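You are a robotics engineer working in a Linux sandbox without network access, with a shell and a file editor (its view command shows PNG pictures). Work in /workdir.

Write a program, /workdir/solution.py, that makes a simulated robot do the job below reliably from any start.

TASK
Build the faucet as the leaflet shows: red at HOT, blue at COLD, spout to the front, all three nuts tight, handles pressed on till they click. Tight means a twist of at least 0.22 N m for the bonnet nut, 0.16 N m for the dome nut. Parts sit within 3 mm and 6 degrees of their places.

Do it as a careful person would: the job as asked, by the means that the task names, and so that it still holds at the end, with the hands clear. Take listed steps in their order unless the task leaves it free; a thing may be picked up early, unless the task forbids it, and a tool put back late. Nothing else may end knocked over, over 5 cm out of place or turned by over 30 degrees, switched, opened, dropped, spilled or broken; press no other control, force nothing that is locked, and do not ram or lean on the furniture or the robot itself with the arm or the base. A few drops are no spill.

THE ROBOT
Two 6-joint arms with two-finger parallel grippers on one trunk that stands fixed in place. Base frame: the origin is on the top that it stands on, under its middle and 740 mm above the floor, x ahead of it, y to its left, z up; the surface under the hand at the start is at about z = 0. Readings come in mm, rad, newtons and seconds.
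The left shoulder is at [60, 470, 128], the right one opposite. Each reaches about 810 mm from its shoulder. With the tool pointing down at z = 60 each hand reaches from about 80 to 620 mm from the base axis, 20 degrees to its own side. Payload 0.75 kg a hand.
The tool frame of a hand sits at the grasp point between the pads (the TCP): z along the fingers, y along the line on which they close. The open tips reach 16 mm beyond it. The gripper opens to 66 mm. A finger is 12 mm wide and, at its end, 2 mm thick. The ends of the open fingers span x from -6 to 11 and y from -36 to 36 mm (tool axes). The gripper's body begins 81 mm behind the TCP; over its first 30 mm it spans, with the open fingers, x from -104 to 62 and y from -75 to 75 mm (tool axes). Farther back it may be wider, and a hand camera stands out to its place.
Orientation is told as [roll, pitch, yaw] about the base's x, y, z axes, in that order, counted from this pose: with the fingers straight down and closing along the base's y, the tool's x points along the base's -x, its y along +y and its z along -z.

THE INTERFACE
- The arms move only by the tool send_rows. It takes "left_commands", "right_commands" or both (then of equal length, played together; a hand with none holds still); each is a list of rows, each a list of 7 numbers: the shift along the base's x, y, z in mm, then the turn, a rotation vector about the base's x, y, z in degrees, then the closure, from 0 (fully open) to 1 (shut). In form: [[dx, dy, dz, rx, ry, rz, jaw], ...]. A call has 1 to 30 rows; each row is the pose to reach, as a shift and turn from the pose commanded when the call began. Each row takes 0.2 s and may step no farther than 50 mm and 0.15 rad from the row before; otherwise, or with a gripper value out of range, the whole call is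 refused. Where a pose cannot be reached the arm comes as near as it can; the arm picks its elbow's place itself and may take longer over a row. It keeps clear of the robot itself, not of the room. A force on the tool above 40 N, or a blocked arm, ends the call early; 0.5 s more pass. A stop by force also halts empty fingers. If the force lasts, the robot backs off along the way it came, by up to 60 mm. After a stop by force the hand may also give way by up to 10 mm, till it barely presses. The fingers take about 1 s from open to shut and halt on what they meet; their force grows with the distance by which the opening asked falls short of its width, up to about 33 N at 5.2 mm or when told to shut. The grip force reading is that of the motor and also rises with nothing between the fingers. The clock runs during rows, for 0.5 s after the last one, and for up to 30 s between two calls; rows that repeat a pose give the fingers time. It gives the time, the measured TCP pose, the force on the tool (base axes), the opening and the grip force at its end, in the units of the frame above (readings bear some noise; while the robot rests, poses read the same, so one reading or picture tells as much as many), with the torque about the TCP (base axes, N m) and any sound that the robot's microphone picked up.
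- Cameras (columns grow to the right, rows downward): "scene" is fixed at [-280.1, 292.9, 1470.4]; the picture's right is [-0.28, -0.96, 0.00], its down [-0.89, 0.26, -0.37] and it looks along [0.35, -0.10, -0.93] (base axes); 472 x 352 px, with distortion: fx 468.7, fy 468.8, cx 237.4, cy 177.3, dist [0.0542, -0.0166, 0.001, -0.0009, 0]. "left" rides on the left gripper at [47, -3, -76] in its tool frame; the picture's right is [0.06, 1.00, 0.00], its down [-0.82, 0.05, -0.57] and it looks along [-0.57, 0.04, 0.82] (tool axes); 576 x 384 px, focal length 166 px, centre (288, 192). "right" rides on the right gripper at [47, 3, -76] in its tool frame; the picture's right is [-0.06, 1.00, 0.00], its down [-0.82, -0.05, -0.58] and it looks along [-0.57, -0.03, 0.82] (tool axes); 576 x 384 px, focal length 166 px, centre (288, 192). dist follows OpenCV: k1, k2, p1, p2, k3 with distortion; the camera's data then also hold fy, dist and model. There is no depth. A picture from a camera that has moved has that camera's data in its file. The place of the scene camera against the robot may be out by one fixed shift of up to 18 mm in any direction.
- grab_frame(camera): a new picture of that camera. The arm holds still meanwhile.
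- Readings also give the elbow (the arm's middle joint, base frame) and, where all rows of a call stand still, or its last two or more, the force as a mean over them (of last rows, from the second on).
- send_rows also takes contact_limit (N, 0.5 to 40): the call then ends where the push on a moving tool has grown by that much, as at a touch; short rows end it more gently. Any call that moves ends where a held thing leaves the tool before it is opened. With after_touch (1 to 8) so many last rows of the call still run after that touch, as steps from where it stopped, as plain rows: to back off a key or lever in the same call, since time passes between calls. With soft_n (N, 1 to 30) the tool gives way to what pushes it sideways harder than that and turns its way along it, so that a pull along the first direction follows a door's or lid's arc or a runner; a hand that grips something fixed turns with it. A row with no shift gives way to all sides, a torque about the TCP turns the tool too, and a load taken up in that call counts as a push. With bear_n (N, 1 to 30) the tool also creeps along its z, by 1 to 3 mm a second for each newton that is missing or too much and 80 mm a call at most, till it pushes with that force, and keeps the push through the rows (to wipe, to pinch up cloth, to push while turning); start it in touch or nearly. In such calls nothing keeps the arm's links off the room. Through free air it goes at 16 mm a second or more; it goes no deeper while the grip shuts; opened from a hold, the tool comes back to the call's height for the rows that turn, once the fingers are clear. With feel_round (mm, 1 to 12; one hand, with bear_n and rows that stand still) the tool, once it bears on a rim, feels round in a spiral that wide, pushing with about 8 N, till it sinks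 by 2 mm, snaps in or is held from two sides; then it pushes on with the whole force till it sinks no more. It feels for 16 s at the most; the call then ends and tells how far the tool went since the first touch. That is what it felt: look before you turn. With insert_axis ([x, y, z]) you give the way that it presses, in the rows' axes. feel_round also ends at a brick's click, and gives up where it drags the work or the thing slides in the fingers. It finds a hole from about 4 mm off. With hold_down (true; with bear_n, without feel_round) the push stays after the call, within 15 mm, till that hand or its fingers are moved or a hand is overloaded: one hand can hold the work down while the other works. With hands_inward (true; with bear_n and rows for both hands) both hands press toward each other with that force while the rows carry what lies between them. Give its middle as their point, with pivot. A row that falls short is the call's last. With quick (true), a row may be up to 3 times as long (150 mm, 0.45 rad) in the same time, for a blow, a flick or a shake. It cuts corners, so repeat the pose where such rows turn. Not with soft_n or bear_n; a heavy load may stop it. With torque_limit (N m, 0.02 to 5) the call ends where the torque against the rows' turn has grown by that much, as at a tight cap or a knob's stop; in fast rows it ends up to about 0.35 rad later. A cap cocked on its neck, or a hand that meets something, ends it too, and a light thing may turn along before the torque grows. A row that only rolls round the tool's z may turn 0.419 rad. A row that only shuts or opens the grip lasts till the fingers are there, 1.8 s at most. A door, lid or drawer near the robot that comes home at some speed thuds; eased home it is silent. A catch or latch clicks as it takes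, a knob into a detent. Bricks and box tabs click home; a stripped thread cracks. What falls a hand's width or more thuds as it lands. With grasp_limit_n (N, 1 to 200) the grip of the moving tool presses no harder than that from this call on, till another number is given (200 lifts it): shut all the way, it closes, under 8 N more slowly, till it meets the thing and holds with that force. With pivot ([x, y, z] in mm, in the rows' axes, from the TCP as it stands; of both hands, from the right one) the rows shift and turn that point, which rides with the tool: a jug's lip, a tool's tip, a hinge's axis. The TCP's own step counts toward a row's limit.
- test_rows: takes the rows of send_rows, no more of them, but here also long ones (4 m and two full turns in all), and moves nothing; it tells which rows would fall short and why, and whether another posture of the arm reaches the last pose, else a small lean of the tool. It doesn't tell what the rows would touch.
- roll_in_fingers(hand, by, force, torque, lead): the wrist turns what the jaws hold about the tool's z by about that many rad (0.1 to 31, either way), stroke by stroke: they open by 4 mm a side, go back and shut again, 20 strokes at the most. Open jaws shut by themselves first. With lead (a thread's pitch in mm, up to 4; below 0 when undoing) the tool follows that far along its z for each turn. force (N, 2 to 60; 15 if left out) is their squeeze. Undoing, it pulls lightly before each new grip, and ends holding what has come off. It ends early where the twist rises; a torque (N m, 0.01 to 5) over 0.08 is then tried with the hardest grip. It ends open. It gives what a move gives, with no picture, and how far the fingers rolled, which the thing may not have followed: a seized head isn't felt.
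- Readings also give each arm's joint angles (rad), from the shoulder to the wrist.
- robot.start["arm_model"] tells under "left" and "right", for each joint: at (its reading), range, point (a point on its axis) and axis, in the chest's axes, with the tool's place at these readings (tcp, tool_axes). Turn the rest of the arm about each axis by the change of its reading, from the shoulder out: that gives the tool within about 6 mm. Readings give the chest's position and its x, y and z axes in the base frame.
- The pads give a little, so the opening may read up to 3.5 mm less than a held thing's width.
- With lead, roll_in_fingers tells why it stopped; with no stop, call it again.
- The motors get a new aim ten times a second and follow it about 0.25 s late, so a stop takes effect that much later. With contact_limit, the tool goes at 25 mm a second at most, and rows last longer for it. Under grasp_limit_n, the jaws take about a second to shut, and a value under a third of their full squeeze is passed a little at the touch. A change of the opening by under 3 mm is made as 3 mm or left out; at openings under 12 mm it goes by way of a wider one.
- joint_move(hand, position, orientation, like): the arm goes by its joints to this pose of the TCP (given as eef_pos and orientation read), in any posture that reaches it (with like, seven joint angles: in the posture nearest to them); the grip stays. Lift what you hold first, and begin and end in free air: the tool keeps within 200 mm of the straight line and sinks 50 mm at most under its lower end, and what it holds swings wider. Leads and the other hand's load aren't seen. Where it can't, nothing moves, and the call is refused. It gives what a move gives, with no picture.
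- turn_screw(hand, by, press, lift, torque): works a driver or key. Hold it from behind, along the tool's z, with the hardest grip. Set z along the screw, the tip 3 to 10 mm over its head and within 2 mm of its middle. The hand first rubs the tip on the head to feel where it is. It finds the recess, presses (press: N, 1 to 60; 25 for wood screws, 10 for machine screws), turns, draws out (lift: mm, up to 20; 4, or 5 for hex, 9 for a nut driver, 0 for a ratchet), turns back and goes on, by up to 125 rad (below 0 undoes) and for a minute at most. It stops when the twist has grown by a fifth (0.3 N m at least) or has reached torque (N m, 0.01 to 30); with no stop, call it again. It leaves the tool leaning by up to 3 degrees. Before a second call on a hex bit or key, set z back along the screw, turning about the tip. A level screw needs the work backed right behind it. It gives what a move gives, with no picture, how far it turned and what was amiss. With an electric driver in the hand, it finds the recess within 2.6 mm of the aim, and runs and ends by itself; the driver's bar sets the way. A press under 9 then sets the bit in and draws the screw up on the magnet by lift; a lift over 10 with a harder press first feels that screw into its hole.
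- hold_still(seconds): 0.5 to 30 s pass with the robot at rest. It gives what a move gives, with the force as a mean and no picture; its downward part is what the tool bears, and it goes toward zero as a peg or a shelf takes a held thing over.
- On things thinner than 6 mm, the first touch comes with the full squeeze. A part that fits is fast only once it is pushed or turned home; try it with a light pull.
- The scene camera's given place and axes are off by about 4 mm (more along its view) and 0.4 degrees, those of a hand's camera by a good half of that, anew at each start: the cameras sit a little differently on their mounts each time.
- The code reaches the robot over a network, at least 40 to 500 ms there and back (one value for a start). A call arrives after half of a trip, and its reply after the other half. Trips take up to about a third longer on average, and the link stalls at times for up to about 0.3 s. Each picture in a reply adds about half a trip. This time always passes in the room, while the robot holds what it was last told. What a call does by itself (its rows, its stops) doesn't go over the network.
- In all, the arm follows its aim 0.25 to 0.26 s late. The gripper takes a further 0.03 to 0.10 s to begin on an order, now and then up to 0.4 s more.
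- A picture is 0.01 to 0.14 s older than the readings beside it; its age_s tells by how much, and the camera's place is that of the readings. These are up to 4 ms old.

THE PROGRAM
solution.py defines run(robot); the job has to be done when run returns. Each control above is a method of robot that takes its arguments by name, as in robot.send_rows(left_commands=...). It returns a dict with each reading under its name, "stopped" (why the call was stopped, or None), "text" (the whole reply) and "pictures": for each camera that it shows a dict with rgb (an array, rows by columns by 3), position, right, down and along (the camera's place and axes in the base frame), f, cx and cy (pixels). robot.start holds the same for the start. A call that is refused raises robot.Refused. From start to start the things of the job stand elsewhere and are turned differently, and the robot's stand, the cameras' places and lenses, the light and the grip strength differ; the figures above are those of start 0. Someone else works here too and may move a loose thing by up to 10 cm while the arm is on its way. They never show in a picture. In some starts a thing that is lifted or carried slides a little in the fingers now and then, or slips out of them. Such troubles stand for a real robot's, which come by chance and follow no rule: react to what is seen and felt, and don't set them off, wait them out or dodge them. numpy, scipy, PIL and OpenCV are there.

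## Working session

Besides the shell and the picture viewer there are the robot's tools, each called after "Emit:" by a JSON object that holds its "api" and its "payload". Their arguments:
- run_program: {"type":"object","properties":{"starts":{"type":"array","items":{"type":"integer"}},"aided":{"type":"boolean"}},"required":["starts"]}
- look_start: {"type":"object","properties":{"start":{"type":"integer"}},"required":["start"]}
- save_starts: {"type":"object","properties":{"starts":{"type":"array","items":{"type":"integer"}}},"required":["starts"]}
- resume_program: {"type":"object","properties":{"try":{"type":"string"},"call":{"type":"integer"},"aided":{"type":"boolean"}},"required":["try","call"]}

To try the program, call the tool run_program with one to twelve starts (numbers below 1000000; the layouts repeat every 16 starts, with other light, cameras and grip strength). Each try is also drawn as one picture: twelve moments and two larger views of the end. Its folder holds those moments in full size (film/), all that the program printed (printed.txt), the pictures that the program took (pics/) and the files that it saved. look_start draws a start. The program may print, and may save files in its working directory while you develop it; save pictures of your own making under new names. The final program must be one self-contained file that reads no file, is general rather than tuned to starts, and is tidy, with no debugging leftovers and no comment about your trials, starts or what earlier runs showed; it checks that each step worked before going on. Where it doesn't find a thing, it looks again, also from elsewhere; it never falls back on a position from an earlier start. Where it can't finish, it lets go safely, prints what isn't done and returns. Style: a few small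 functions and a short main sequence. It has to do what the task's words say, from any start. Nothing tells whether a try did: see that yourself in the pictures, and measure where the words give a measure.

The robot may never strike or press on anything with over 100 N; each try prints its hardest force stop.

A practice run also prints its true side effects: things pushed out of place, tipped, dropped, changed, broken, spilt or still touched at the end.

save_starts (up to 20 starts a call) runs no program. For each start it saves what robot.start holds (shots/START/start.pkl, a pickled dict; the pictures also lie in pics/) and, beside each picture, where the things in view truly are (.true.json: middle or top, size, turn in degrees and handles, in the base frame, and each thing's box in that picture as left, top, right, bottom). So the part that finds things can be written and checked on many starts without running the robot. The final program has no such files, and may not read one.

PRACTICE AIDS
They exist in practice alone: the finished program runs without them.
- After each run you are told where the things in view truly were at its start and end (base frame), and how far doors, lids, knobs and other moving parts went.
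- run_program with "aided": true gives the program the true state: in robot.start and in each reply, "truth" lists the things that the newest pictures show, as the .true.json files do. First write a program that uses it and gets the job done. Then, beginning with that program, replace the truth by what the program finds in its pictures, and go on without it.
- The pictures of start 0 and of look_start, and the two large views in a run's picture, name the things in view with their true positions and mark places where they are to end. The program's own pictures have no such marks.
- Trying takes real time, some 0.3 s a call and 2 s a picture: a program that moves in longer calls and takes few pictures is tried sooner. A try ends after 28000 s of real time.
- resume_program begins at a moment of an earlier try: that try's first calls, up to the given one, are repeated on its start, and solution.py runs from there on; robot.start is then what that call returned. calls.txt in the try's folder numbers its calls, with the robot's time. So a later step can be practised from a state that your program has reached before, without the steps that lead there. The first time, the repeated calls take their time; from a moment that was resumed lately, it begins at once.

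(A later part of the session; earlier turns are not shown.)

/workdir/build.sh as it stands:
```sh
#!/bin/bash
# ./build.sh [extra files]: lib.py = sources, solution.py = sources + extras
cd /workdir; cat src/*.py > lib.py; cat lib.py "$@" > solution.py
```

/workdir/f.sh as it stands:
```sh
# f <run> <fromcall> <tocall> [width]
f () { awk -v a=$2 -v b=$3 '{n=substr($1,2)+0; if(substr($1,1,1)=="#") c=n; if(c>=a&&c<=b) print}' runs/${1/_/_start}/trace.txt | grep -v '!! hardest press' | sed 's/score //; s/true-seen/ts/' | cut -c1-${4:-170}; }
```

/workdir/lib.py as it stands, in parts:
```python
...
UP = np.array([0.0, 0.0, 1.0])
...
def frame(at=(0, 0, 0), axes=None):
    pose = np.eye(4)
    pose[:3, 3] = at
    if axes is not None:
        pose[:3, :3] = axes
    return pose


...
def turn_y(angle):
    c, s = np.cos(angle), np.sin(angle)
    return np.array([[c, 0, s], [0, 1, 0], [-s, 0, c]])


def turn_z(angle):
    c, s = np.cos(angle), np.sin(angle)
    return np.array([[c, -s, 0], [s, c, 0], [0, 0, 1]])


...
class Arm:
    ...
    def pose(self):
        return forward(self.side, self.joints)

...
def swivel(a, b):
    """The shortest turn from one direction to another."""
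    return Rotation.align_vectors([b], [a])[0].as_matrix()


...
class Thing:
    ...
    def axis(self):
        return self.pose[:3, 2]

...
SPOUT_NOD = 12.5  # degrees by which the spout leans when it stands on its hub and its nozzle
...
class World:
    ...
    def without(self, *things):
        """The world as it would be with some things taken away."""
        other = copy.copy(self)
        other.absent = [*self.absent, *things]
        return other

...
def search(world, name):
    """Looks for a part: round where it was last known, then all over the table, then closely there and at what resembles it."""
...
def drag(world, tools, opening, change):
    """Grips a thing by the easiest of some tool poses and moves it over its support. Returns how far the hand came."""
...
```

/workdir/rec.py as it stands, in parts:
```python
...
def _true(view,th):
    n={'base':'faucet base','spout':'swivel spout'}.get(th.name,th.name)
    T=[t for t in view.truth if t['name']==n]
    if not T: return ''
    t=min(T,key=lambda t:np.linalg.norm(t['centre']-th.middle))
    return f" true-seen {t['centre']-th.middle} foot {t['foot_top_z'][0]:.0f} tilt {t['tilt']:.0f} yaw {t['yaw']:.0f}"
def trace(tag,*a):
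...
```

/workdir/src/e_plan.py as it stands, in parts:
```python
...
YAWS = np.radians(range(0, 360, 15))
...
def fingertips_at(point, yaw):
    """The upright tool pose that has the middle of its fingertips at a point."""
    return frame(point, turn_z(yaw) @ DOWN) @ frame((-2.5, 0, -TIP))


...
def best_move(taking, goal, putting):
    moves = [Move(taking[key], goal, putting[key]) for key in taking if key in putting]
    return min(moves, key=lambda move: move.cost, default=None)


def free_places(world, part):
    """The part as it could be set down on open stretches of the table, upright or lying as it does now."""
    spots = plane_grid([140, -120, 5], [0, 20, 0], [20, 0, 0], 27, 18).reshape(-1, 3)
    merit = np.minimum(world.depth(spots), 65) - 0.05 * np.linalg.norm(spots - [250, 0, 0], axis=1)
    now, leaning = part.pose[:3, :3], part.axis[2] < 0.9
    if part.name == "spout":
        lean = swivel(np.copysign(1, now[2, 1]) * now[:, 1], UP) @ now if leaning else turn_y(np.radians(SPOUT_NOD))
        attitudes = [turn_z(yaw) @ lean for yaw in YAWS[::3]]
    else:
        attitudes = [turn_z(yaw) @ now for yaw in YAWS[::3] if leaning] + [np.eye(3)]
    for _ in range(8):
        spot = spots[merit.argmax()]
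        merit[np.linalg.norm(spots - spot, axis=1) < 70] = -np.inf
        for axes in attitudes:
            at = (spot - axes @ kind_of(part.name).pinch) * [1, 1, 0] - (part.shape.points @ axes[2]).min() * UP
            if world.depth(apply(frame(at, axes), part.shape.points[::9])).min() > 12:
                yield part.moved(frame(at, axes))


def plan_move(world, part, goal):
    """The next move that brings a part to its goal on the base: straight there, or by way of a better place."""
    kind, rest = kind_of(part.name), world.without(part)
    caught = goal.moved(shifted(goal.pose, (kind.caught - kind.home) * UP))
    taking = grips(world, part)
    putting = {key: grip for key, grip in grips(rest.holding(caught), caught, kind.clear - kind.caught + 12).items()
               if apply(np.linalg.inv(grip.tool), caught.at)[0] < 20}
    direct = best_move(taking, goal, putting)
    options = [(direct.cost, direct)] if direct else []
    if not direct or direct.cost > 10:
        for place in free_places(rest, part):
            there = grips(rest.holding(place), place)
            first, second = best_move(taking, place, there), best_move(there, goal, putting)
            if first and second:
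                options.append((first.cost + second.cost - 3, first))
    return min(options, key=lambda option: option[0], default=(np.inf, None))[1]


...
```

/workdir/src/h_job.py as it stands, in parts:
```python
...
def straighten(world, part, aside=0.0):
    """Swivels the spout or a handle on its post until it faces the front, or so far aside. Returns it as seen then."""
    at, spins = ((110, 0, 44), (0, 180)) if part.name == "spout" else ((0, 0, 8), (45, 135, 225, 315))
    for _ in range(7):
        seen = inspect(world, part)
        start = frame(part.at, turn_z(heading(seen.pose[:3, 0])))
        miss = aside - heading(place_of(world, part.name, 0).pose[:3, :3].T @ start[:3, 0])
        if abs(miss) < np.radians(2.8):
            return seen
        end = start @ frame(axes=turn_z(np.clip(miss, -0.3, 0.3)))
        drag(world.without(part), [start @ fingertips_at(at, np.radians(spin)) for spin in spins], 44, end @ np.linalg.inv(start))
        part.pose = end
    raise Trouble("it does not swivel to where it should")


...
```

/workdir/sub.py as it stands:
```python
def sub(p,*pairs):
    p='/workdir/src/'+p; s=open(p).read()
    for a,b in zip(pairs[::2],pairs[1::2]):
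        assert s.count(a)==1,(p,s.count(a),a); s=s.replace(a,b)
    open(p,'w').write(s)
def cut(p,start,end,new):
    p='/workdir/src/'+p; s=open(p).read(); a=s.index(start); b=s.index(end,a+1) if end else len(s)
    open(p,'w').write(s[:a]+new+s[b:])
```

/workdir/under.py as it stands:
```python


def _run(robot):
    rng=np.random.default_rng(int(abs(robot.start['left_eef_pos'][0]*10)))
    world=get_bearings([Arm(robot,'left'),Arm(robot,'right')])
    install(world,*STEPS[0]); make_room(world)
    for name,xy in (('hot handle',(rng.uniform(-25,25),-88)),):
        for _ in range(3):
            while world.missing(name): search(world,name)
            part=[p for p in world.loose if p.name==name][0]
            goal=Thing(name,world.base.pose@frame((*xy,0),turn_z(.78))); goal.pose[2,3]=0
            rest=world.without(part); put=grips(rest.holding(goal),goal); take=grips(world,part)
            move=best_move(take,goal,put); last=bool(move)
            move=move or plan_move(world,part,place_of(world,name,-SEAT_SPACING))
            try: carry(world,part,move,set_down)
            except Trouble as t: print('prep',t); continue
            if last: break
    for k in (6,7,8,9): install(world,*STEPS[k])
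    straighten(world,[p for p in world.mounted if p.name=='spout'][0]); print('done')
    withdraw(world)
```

```bash
cd /workdir && grep "move:\|mishap\|drag\|found: spout\|inspect: spout\|!!" runs/028_start191/trace.txt | grep -v "heard: snap"| sed 's/true-seen/ts/; s/score //' | cut -c1-170 | sed -n 5,60p
```

```text
#143 move: bearing ring left cost 6.0 at [282.8 182.5  18.5] to [221.3  56.   65.7] tilts 0 0 cpu 99
#180 move: spout left cost 9.4 at [314.1 563.   26.1] to [139.7 140.4  19.5] tilts 16 15 cpu 110
#203 found: spout [143.2 143.8  19.5] tilt 90 0.64/0.98 ts [-1.  -0.7  0.5] foot -9 tilt 90 yaw -114 cpu 118
#203 move: spout left cost 19.7 at [136.5 226.8  27.5] to [221.3  56.4  70. ] tilts 50 41 cpu 126
#279 inspect: spout [221.9  56.7  72.3] tilt 1 yaw 89.7 0.31/0.21 ts [ -7.9 -19.6 -69.3] foot -11 tilt 90 yaw -45
#281 inspect: spout [222.1  56.4  87.6] tilt 1 yaw 87.9 0.33/0.34 ts [-11.4 -18.7 -85.9] foot -11 tilt 90 yaw -45
#284 inspect: spout [222.6  57.3 117.7] tilt 0 yaw 89.7 0.26/0.32 ts [  -9.1  -20.  -115.2] foot -11 tilt 90 yaw -45
#284 mishap: spout it is not on its place
#289 found: spout none [(array([242.3, 143.1,  15.5]), np.float64(0.16))] [([214.0, 128.0, 47.0], 90)] cpu 150
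#291 found: spout none [(array([218.7, 127.5,  37.8]), np.float64(0.16))] [([214.0, 128.0, 47.0], 90)] cpu 156
#329 found: spout none [(array([  1.1, -33.2,  15.5]), np.float64(0.11))] [([214.0, 128.0, 47.0], 90)] cpu 168
#334 found: spout none [(array([221.1, 127.7,  37.8]), np.float64(0.17))] [([214.0, 128.0, 47.0], 90)] cpu 207
#336 found: spout none [(array([220.9, 127.2,  37.8]), np.float64(0.16))] [([214.0, 128.0, 47.0], 90)] cpu 212
#336 found: spout [306.   99.8  80.1] tilt 93 0.67/0.96 ts [-1.6 -1.8  0.8] foot -11 tilt 90 yaw -45 cpu 405
#336 move: spout left cost 7.6 at [233.  125.9  60.9] to [205.2 267.4  19.5] tilts 20 1 cpu 416
#360 found: spout [204.4 266.1  19.4] tilt 90 0.62/0.99 ts [ 1.2 -0.2  0.5] foot -9 tilt 90 yaw 136 cpu 426
#360 move: spout left cost 19.7 at [284.4 242.8  27.5] to [222.6  57.3  69.6] tilts 50 41 cpu 437
#466  !! stopped in row 2 (left hand): the held thing left the tool; the commanded pose is now the measured one
#470  !! left hand out of reach, approached as far as the arm can: row 1 (row 1: joint 5 at its end (1 is at the shoulder); short by 14.0 mm and 0.017 rad)
#470 mishap: spout left hand out of reach, approached as far as the arm can
#472 inspect: spout [222.2  56.5  71. ] tilt 1 yaw 89.8 0.34/0.12 ts [ 40.7   5.5 -63.8] foot -6 tilt 174 yaw 19
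#474 inspect: spout [222.1  56.6 112.4] tilt 0 yaw 94.8 0.34/0.40 ts [  49.6    5.7 -105.3] foot -6 tilt 174 yaw 19
#477 inspect: spout [221.5  56.3  78.8] tilt 0 yaw 91.0 0.29/0.16 ts [ 44.2   6.  -72.1] foot -6 tilt 174 yaw 19
#477 mishap: spout it is not on its place
#481 found: spout none [(array([275.3, 124.6,  44.2]), np.float64(0.09))] [([264.0, 153.0, 51.0], 174)] cpu 472
#483 found: spout none [(array([270.6, 139.6,  37.7]), np.float64(0.11))] [([264.0, 153.0, 51.0], 174)] cpu 481
#521 found: spout none [(array([  3.3, 454.6,  15.7]), np.float64(0.14))] [([264.0, 153.0, 51.0], 174)] cpu 495
#526 found: spout none [(array([214.5,  87.7,  44.1]), np.float64(0.05))] [([264.0, 153.0, 51.0], 174)] cpu 549
#529 found: spout none [(array([371.3, 140.7,  37.8]), np.float64(0.03))] [([264.0, 153.0, 51.0], 174)] cpu 551
#529 found: spout [293.4  71.9 102.2] tilt 172 0.60/0.97 ts [-2.1  0.2  2.9] foot -6 tilt 174 yaw 19 cpu 775
#529 move: spout left cost 17.6 at [266.  137.4  65.7] to [143.5 140.5  19.5] tilts 48 45 cpu 785
#557 found: spout [142.8 141.4  19.4] tilt 90 0.66/0.97 ts [-2.  -0.1  0.6] foot -9 tilt 90 yaw -111 cpu 796
#557 move: spout left cost 20.6 at [133.1 224.1  27.5] to [221.6  56.3  69.9] tilts 50 41 cpu 806
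#571 mishap: spout the fingers do not hold it
#575 found: spout [164.6 139.9  19.4] tilt 90 0.69/0.96 ts [-2.6  0.2  0.6] foot -9 tilt 90 yaw -107 cpu 813
#575 move: spout left cost 22.3 at [149.8 221.8  28.6] to [221.6  56.3  69.9] tilts 39 54 cpu 823
#683  !! left hand out of reach, approached as far as the arm can: row 3 (row 3: joint 5 at its end (1 is at the shoulder); short by 3.0 mm and 0.07 rad)
#684  !! left hand out of reach, approached as far as the arm can: row 1 (row 1: joint 5 at its end (1 is at the shoulder); short by 9.0 mm and 0.0 rad)
#696 mishap: spout left hand out of reach, approached as far as the arm can
#700 found: spout [299.9 202.7  19.5] tilt 90 0.67/0.97 ts [-2.  -1.9  0.5] foot -9 tilt 90 yaw -59 cpu 866
#700 move: spout left cost 21.1 at [228.5 245.7  27.5] to [223.1  56.6  70.5] tilts 50 41 cpu 878
#751 inspect: spout [222.5  56.3  91.6] tilt 1 yaw 91.3 0.60/0.94 ts [-3.3  3.5 -3.1] foot 74 tilt 6 yaw -176
#780 inspect: spout [222.4  56.4  69.2] tilt 1 yaw 90.8 0.70/0.98 ts [-0.8  0.4  0.4] foot 63 tilt 2 yaw -179
#780 move: dome nut right cost 7.3 at [ 547.9 -138.6   20.7] to [222.4  56.2 113.7] tilts 15 15 cpu 895
#895  !! stopped in row 9 (left hand): the torque grew by the amount asked; the commanded pose is now the measured one
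#907 inspect: spout [222.1  57.3  68.3] tilt 1 yaw 90.9 0.65/0.98 ts [-0.6  0.4  1.7] foot 63 tilt 2 yaw -179
#912 drag: [251.9 160.7 131.4] miss [-0.6  0.1 -0.5] F [-3.6  6.7  2.2] Tz 0.04 q6 0.83 gap 16.8
#917 inspect: spout [222.4  56.7  69.7] tilt 0 yaw 74.4 0.64/0.99 ts [ 1.2  0.7 -0.7] foot 63 tilt 2 yaw 164
#923 drag: [280.  147.  132.4] miss [ 0.2 -0.3 -0.1] F [-4.4  5.1  0.1] Tz -0.03 q6 1.17 gap 16.8
#928 inspect: spout [221.4  57.3  69.3] tilt 1 yaw 56.8 0.66/0.97 ts [0.4 0.6 0. ] foot 64 tilt 2 yaw 147
#934 drag: [289.2 140.1 129.6] miss [-0.1  0.3 -0.3] F [-2.9  3.4 -0.3] Tz 0.05 q6 1.29 gap 16.8
#939 inspect: spout [221.3  57.3  70.3] tilt 1 yaw 50.3 0.69/0.99 ts [ 0.3  1.  -1.4] foot 64 tilt 2 yaw 141
#944 drag: [230.1 182.8  24.7] miss [ 1.7 -1.2  3.6] F [ 3.6 -5.2 -3.7] Tz 0.04 q6 1.13 gap 27.3
#951 move: hot handle left cost 8.3 at [226.8 182.7  22.4] to [322.9  57.9  92.4] tilts 15 15 cpu 916
#996 inspect: spout [222.6  57.   70.1] tilt 2 yaw 50.9 0.70/0.97 ts [-0.7 -0.8  2. ] foot 63 tilt 2 yaw 141
#1003 drag: [264.  161.6 131.2] miss [ 0.1 -0.3  0.7] F [ 4.3 -6.7  0.4] Tz -0.10 q6 -2.18 gap 16.8
```

```bash
cd /workdir && grep -h "move: spout" runs/02[4-7]*/trace.txt | awk '{print $4,$6,$(NF-3),$(NF-2)}' | sort | uniq -c | sort -k3 -n | tail -14; . ./f.sh; f 028_191 203 279 150 | grep -v "base:" | sed 's/ Tz.*gap/ gap/'
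```

```text
      1 left 14.4 46 27
      1 left 15.7 52 27
      1 left 18.9 29 63
      2 left 19.0 29 63
      1 left 19.1 29 63
      1 left 19.3 29 63
      1 left 19.7 27 63
      1 right 19.7 29 63
      1 left 20.0 34 54
      1 left 20.5 50 41
      1 left 20.8 50 41
      1 left 20.9 50 41
      1 left 21.1 50 41
      1 left 23.0 30 68
#203 found: spout [143.2 143.8  19.5] tilt 90 0.64/0.98 ts [-1.  -0.7  0.5] foot -9 tilt 90 yaw -114 cpu 118

#203 move: spout left cost 19.7 at [136.5 226.8  27.5] to [221.3  56.4  70. ] tilts 50 41 cpu 126
#206 loose: spout [143.  147.2  19.3] tilt 90 yaw 66.2 0.80/0.89 ts [-0.3 -4.1  0.7] foot -9 tilt 90 yaw -114
#208 loose: spout [143.3 147.   19.1] tilt 90 yaw 66.2 0.79/0.87 ts [-0.5 -3.8  0.8] foot -9 tilt 90 yaw -114
#213 shut: [135.7 231.   27. ] miss [-0.4  1.1 -0.1] F [-1.4 -0.7  0.2] gap 16.8
#215 held: spout [152.6 148.3  73.6] tilt 94 yaw 69.6 0.71/0.99 hand [-68.4   3.8  48.8] ts [ 2.  -2.8 -2.3] foot 38 tilt 95 yaw -47
#217 held: spout [222.7  55.  131.3] tilt 2 yaw 91.4 0.71/0.99 hand [-73.8   3.8  52.8] ts [-1.4  4.4  2.1] foot 132 tilt 2 yaw -177
#217 offset: [ 1.6 -2.4 61.3]
#226 held: spout [220.7  55.8 121.4] tilt 1 yaw 90.8 0.69/0.99 hand [-74.6   3.   51.9] ts [-0.2  5.3  1.6] foot 123 tilt 1 yaw -178
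#226 offset: [-0.4 -1.7 50.4]
#232 held: spout [220.8  56.8 119.5] tilt 2 yaw 91.1 0.70/0.96 hand [-75.3   2.3  50.5] ts [0.  4.7 2.8] foot 121 tilt 1 yaw -178
#232 offset: [-0.6 -1.1 48.2]
#237 held: spout [222.5  56.1 121.6] tilt 1 yaw 92.1 0.69/1.00 hand [-76.8   0.9  47.9] ts [0.4 4.5 3.6] foot 123 tilt 2 yaw -177
#237 offset: [-0.1 -2.  49.6]
#238 lower: [232.  132.  167.5] miss [-1.7 -0.6  0.3] F [-6.1  3.9 -2.8] gap 16.8
#239 held: spout [219.1  57.6 117.3] tilt 2 yaw 90.2 0.68/1.00 hand [-76.4   1.   48.7] ts [0.4 5.2 3.2] foot 122 tilt 2 yaw -178
#240 lower: [232.7 131.7 165.9] miss [-1.  -0.9  1.7] F [-7.2  5.2 -3. ] gap 16.8
#241 held: spout [218.9  57.6 115. ] tilt 2 yaw 90.1 0.69/0.99 hand [-76.3   1.1  48.8] ts [0.3 4.5 4. ] foot 120 tilt 2 yaw -178
#242 lower: [231.6 132.3 160.1] miss [-2.1 -0.3 -1.1] F [ 2.5 -5.1  0.6] gap 16.8
#243 held: spout [219.   57.8 109.8] tilt 2 yaw 90.3 0.69/0.99 hand [-76.9   1.3  48.4] ts [-0.5  5.3  3.2] foot 114 tilt 3 yaw -177
#244 lower: [230.5 132.9 158.7] miss [-3.2  0.3  0.5] F [ 0.8 -3.2  1. ] gap 16.8
#245 held: spout [222.6  56.9 111.9] tilt 3 yaw 91.8 0.71/1.00 hand [-78.6   1.8  42.5] ts [-0.3  4.4  3. ] foot 111 tilt 3 yaw -177
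#246 lower: [231.3 132.5 155.6] miss [-2.4 -0.1  2.4] F [-1.8  2.5  4.1] gap 16.8
#247 held: spout [218.8  54.6 106.4] tilt 0 yaw 90.9 0.68/0.99 hand [-79.6   0.6  47.4] ts [-0.2  6.9  3.8] foot 103 tilt 5 yaw -176
#248 lower: [231.2 132.6 152.8] miss [-2.5  0.   4.6] F [-1.3  2.2  6.7] gap 17.1
#249 held: spout [218.3  53.2 106. ] tilt 1 yaw 90.4 0.69/1.00 hand [-80.5  -0.1  46.3] ts [-0.3  7.9  3.9] foot 95 tilt 7 yaw -176
#250 held: spout [218.2  53.2 106. ] tilt 1 yaw 90.5 0.69/1.00 hand [-80.4  -0.2  46.2] ts [-0.2  7.9  4.1] foot 95 tilt 7 yaw -176
#250 offset: [-5.  -4.9 34.1]
#252 held: spout [226.   55.8 139.5] tilt 1 yaw 92.8 0.69/1.00 hand [-81.    0.5  45.3] ts [-0.2  7.   4.2] foot 143 tilt 1 yaw -176
#252 offset: [ 3.2 -3.  67.7]
#257 held: spout [218.8  59.7 117.8] tilt 5 yaw 89.4 0.69/0.99 hand [-80.8   1.3  49.4] ts [0.8 8.4 4.7] foot 126 tilt 2 yaw -177
#257 offset: [-4.  1. 46.]
#259 held: spout [223.5  58.3 122.4] tilt 3 yaw 91.3 0.68/1.00 hand [-81.3   1.2  47.6] ts [-0.3  8.2  4.9] foot 129 tilt 3 yaw -175
#259 offset: [ 0.7 -0.4 50.6]
#260 lower: [233.7 134.4 169.7] miss [-0.7 -1.1 -0.5] F [-1.4  1.5  0.4] gap 16.8
#261 held: spout [222.7  56.8 117.8] tilt 2 yaw 91.8 0.68/1.00 hand [-82.3   1.6  45.4] ts [-0.5  9.1  4.7] foot 120 tilt 4 yaw -175
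#262 lower: [233.6 134.6 168. ] miss [-0.8 -0.9  0.8] F [ 1.2 -0.3  3.6] gap 16.8
#263 held: spout [223.   56.2 117.6] tilt 1 yaw 91.6 0.68/1.00 hand [-82.6   1.6  44.5] ts [-0.9  8.9  4.5] foot 116 tilt 5 yaw -175
#264 lower: [233.2 134.6 166.4] miss [-1.2 -0.9  2.2] F [-1.7  2.4  3.4] gap 16.8
#265 held: spout [229.5  54.1 120.5] tilt 6 yaw 93.3 0.71/1.00 hand [-85.1   2.1  36.2] ts [-1.6  9.1  4.3] foot 111 tilt 6 yaw -174
#266 lower: [232.6 134.2 164.1] miss [-1.8 -1.3  2.9] F [0.  1.  4.3] gap 16.8
#267 held: spout [227.6  53.7 119. ] tilt 4 yaw 94.6 0.69/1.00 hand [-84.8   0.5  36.5] ts [-0.6  8.8  4.5] foot 103 tilt 9 yaw -171
#268 lower: [234.3 135.7 155.8] miss [-0.1  0.3 -0.4] F [ 0.2 -0.9  1.7] gap 16.8
#269 held: spout [220.1  59.1  98.9] tilt 4 yaw 91.6 0.49/0.83 hand [-81.3   1.4  51.4] ts [-11.9   3.3  -8.1] foot 36 tilt 39 yaw -133
#270 lower: [235.8 135.3 149.3] miss [ 1.4 -0.2 -1.9] F [ 1.4 -1.2  0.8] gap 16.8
#271 held: spout [221.4  57.7  93.2] tilt 3 yaw 91.5 0.50/0.83 hand [-81.8   1.5  51.5] ts [-10.9   4.1  -8.5] foot 29 tilt 39 yaw -134
#272 lower: [235.  135.4 144.5] miss [ 0.6 -0.1 -1.7] F [ 0.7  0.5 -0.1] gap 16.8
#273 held: spout [220.3  58.5  87.9] tilt 3 yaw 91.5 0.51/0.84 hand [-81.5   1.6  51.6] ts [-11.    3.5  -7.5] foot 25 tilt 39 yaw -134
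#274 held: spout [220.2  58.4  87.7] tilt 4 yaw 91.4 0.50/0.84 hand [-81.6   1.6  51.7] ts [-11.1   3.6  -7.3] foot 25 tilt 39 yaw -134
#274 offset: [-1.5 -0.2 17.2]
#279 inspect: spout [221.9  56.7  72.3] tilt 1 yaw 89.7 0.31/0.21 ts [ -7.9 -19.6 -69.3] foot -11 tilt 90 yaw -45
```

```bash
cd /workdir && cat > /tmp/ss.py <<'E'
import glob,re
for d in sorted(glob.glob('runs/02[3-8]*')):
    L=open(d+'/trace.txt').read().split('\n'); out=[]
    for i,l in enumerate(L):
        if 'move: spout' in l:
            m=re.search(r'spout (\w+) cost (\S+) at .* to \[(.*)\] tilts (\d+) (\d+)',l); z=float(m[3].split()[2])
            j=next((k for k in range(i+1,len(L)) if 'move:' in L[k]),len(L)); seg=L[i:j]
            lows=sum('lower:' in a and 'lower:' not in ''.join(seg[max(k-3,0):k]) for k,a in enumerate(seg))
            out.append((f'{m[1][0]} c{m[2]} z{z:.0f} t{m[4]}/{m[5]} n{lows}'+' MIS'*any('mishap' in a for a in seg),int(m[5])>25 or z<60 or lows>1))
    if any(o[1] for o in out): print(d[5:],int(d.split('start')[1])%16,' | '.join(o[0] for o in out))
E
python3 /tmp/ss.py
```

```text
023_start48 0 l c11.5 z21 t23/23 n0 | l c17.7 z71 t52/38 n0 MIS | l c5.8 z20 t1/1 n0 | l c18.8 z71 t29/63 n0 MIS | l c22.2 z71 t38/54 n1
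023_start64 0 l c8.5 z19 t11/11 n0 | l c16.1 z71 t52/27 n1
023_start74 10 l c5.3 z70 t0/0 n2 MIS | l c9.0 z70 t0/0 n1 MIS | r c4.0 z-0 t0/0 n0 MIS
023_start79 15 l c10.8 z19 t20/20 n0 | l c20.0 z69 t35/54 n1
024_start80 0 l c8.6 z19 t12/12 n0 | l c15.7 z71 t52/27 n1 MIS | l c14.4 z72 t46/27 n0 MIS | l c19.7 z72 t27/63 n1
024_start81 1 l c5.9 z69 t7/0 n2
024_start95 15 l c8.3 z19 t6/6 n0 | l c20.0 z69 t34/54 n4
025_start111 15 l c9.8 z20 t16/16 n0 | l c20.9 z68 t50/41 n0 MIS | l c23.0 z68 t30/68 n1
025_start112 0 l c9.9 z20 t16/16 n0 | l c19.1 z71 t29/63 n1
025_start114 2 l c10.7 z67 t19/14 n3
025_start127 15 l c9.8 z20 t16/16 n0 | l c20.8 z69 t50/41 n1
025_start96 0 l c9.9 z20 t16/16 n0 | l c19.0 z71 t29/63 n1 MIS
025_start98 2 l c8.3 z68 t19/14 n3
026_start128 0 l c10.6 z19 t19/19 n0 | l c19.0 z71 t29/63 n1
026_start144 0 l c9.9 z20 t16/16 n0 | l c19.3 z70 t29/63 n1
026_start159 15 l c9.8 z20 t16/16 n0 MIS | l c8.9 z27 t12/12 n0 | l c21.1 z68 t50/41 n2
027_start160 0 l c9.9 z20 t16/16 n0 | l c18.9 z71 t29/63 n6
027_start161 1 l c5.3 z70 t0/0 n2
027_start164 4 l c5.3 z70 t0/0 n0 MIS | l c7.1 z74 t19/19 n0 MIS | r c19.7 z70 t29/63 n2
027_start166 6 l c5.3 z70 t0/0 n2
027_start170 10 l c5.3 z70 t0/0 n0 MIS | l c6.6 z70 t6/25 n3
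027_start174 14 l c5.3 z69 t0/0 n2
027_start175 15 l c9.8 z20 t16/16 n0 | l c20.5 z70 t50/41 n1
028_start176 0 l c9.5 z20 t16/15 n0 | l c19.0 z70 t29/63 n1
028_start191 15 l c9.4 z20 t16/15 n0 | l c19.7 z70 t50/41 n2 MIS | l c7.6 z20 t20/1 n0 | l c19.7 z70 t50/41 n4 MIS | l c17.6 z20 t48/45 n0 | l c20.6 z70 t50/41 n0 MIS | l c22.3 z70 t39/54 n5 MIS | l c21.1 z70 t50/41 n1
```

```bash
cd /workdir && for r in 024_start80 025_start111 025_start96 026_start159 023_start48; do echo $r; grep "Mishap" runs/$r/printed.txt | cut -c1-120; done; cat plantest.py mkworld.py | head -40
```

```text
024_start80
Mishap with the spout: stopped in row 7 (left hand): the arm was blocked (upper arm on something outside); the commanded
Mishap with the spout: the fingers do not hold it
Mishap with the dome nut: stopped in row 6 (right hand): the held thing left the tool; the commanded pose is now the mea
025_start111
Mishap with the spout: the arm is out of step with its orders
025_start96
Mishap with the spout: the arm is out of step with its orders
026_start159
Mishap with the bearing ring: stopped in row 3 (left hand): the held thing left the tool; the commanded pose is now the 
Mishap with the spout: stopped in row 8 (left hand): the held thing left the tool; the commanded pose is now the measure
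023_start48
Mishap with the spout: the base is no longer where it was
Mishap with the spout: the base is no longer where it was
Mishap with the dome nut: it is no longer where it was
from off import *
import sys,time
ORDER=[('hot cartridge',-1),('cold cartridge',1),('bonnet nut',-1),('bonnet nut',1),('bell cover',-1),('bell cover',1),('bearing ring',0),('spout',0),('dome nut',0),('hot handle',-1),('cold handle',1)]
class A: 
    def __init__(s,side): s.side=side; s.setbacks=[]
for s in map(int,sys.argv[1:]):
    W=pickle.load(open(f'/workdir/cal/world{s}.pkl','rb')); W.arms=[A('left'),A('right')]; out=[]; t0=time.time()
    for name,k in ORDER:
        kind=kind_of(name); goal=Thing(name,W.base.pose@frame((k*SEAT_SPACING,0,kind.home),turn_z(-np.pi/2)))
        p=max([p for p in W.loose if p.name==name],key=lambda p:p.at[1])
        o=''.join(w[0] for w in name.split())
        for leg in range(3):
            m=plan_move(W,p,goal)
            if not m: o+=' --'; break
            tl=[np.degrees(tilt(-g.tool[:3,2])) for g in (m.take,m.put)]
            o+=f' {m.take.arm.side[0]}{m.cost:.0f}'+('/%.0f,%.0f'%tuple(tl) if max(tl)>3 else '')
            if m.goal is goal: break
            W=W.without(p).holding(m.goal); p=m.goal; o+='>%d,%d'%tuple(p.at[:2])
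        out.append(o); W=W.without(p); W.mounted.append(goal)
    print(s,'|'.join(out),'%.0fs'%(time.time()-t0),flush=True)
from off import *
import sys
for s in map(int,sys.argv[1:]):
    arms,views=tourviews(s)
    T=[Thing(n,p) for n,p in pickle.load(open(f'/workdir/cal/things{s}.pkl','rb'))]
    W=World([],views,T[0],T[1]); W.loose=T[4:]
    pickle.dump(W,open(f'/workdir/cal/world{s}.pkl','wb'))
```

```bash
cd /workdir && python3 - <<'E'
from sub import *
sub('e_plan.py','''    now, leaning = part.pose[:3, :3], part.axis[2] < 0.9
    if part.name == "spout":
        lean = swivel(np.copysign(1, now[2, 1]) * now[:, 1], UP) @ now if leaning else turn_y(np.radians(SPOUT_NOD))
        attitudes = [turn_z(yaw) @ lean for yaw in YAWS[::3]]
    else:
        attitudes = [turn_z(yaw) @ now for yaw in YAWS[::3] if leaning] + [np.eye(3)]
''','''    lying, standing = part.pose[:3, :3], [np.eye(3)]
    if part.name == "spout":
        lying = swivel(np.copysign(1, lying[2, 1]) * lying[:, 1], UP) @ lying
        standing = [turn_z(yaw) @ turn_y(np.radians(SPOUT_NOD)) for yaw in YAWS[::3]]
    attitudes = [turn_z(yaw) @ lying for yaw in YAWS[::3] if part.axis[2] < 0.9] + standing
''','''    direct = best_move(taking, goal, putting)
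''','''    for grip in putting.values():
        grip.cost += 40 * grip.tool[2, 1] ** 2  # between pads that are not side by side, a part swivels askew
    direct = best_move(taking, goal, putting)
''')
sub('h_job.py','''        drag(world.without(part), [start @ fingertips_at(at, np.radians(spin)) for spin in spins], 44, end @ np.linalg.inv(start))
''','''        tools = [start @ frame(at, turn_y(pitch)) @ fingertips_at((0, 0, 0), np.radians(spin)) for spin in spins for pitch in (0, -0.35, 0.35)]
        drag(world.without(part), tools, 44, end @ np.linalg.inv(start))
''')
E
./build.sh; sed -i 's/^    for name,k in ORDER:/    W.absent=[]\n    for name,k in ORDER:/; s/range(3):/range(4):/' plantest.py; timeout 560 ./py plantest.py 0 15 2 6 7 | tr '|' '\n' | grep "^s \|s$"
```

```text
s l11/26,15>413,67 l18/45,46>434,85 l6/13,0
ch l8/15,15 97s
s l10/20,15>80,180 l19/50,44>494,25 l6/13,0
ch r6 57s
s l22/21,14
ch l9/15,15 42s
s l6
ch l9/15,15 17s
s l5
ch r6>160,40 l6 19s
```

```bash
cd /workdir
./build.sh rec.py
```

```text
(no output)
```

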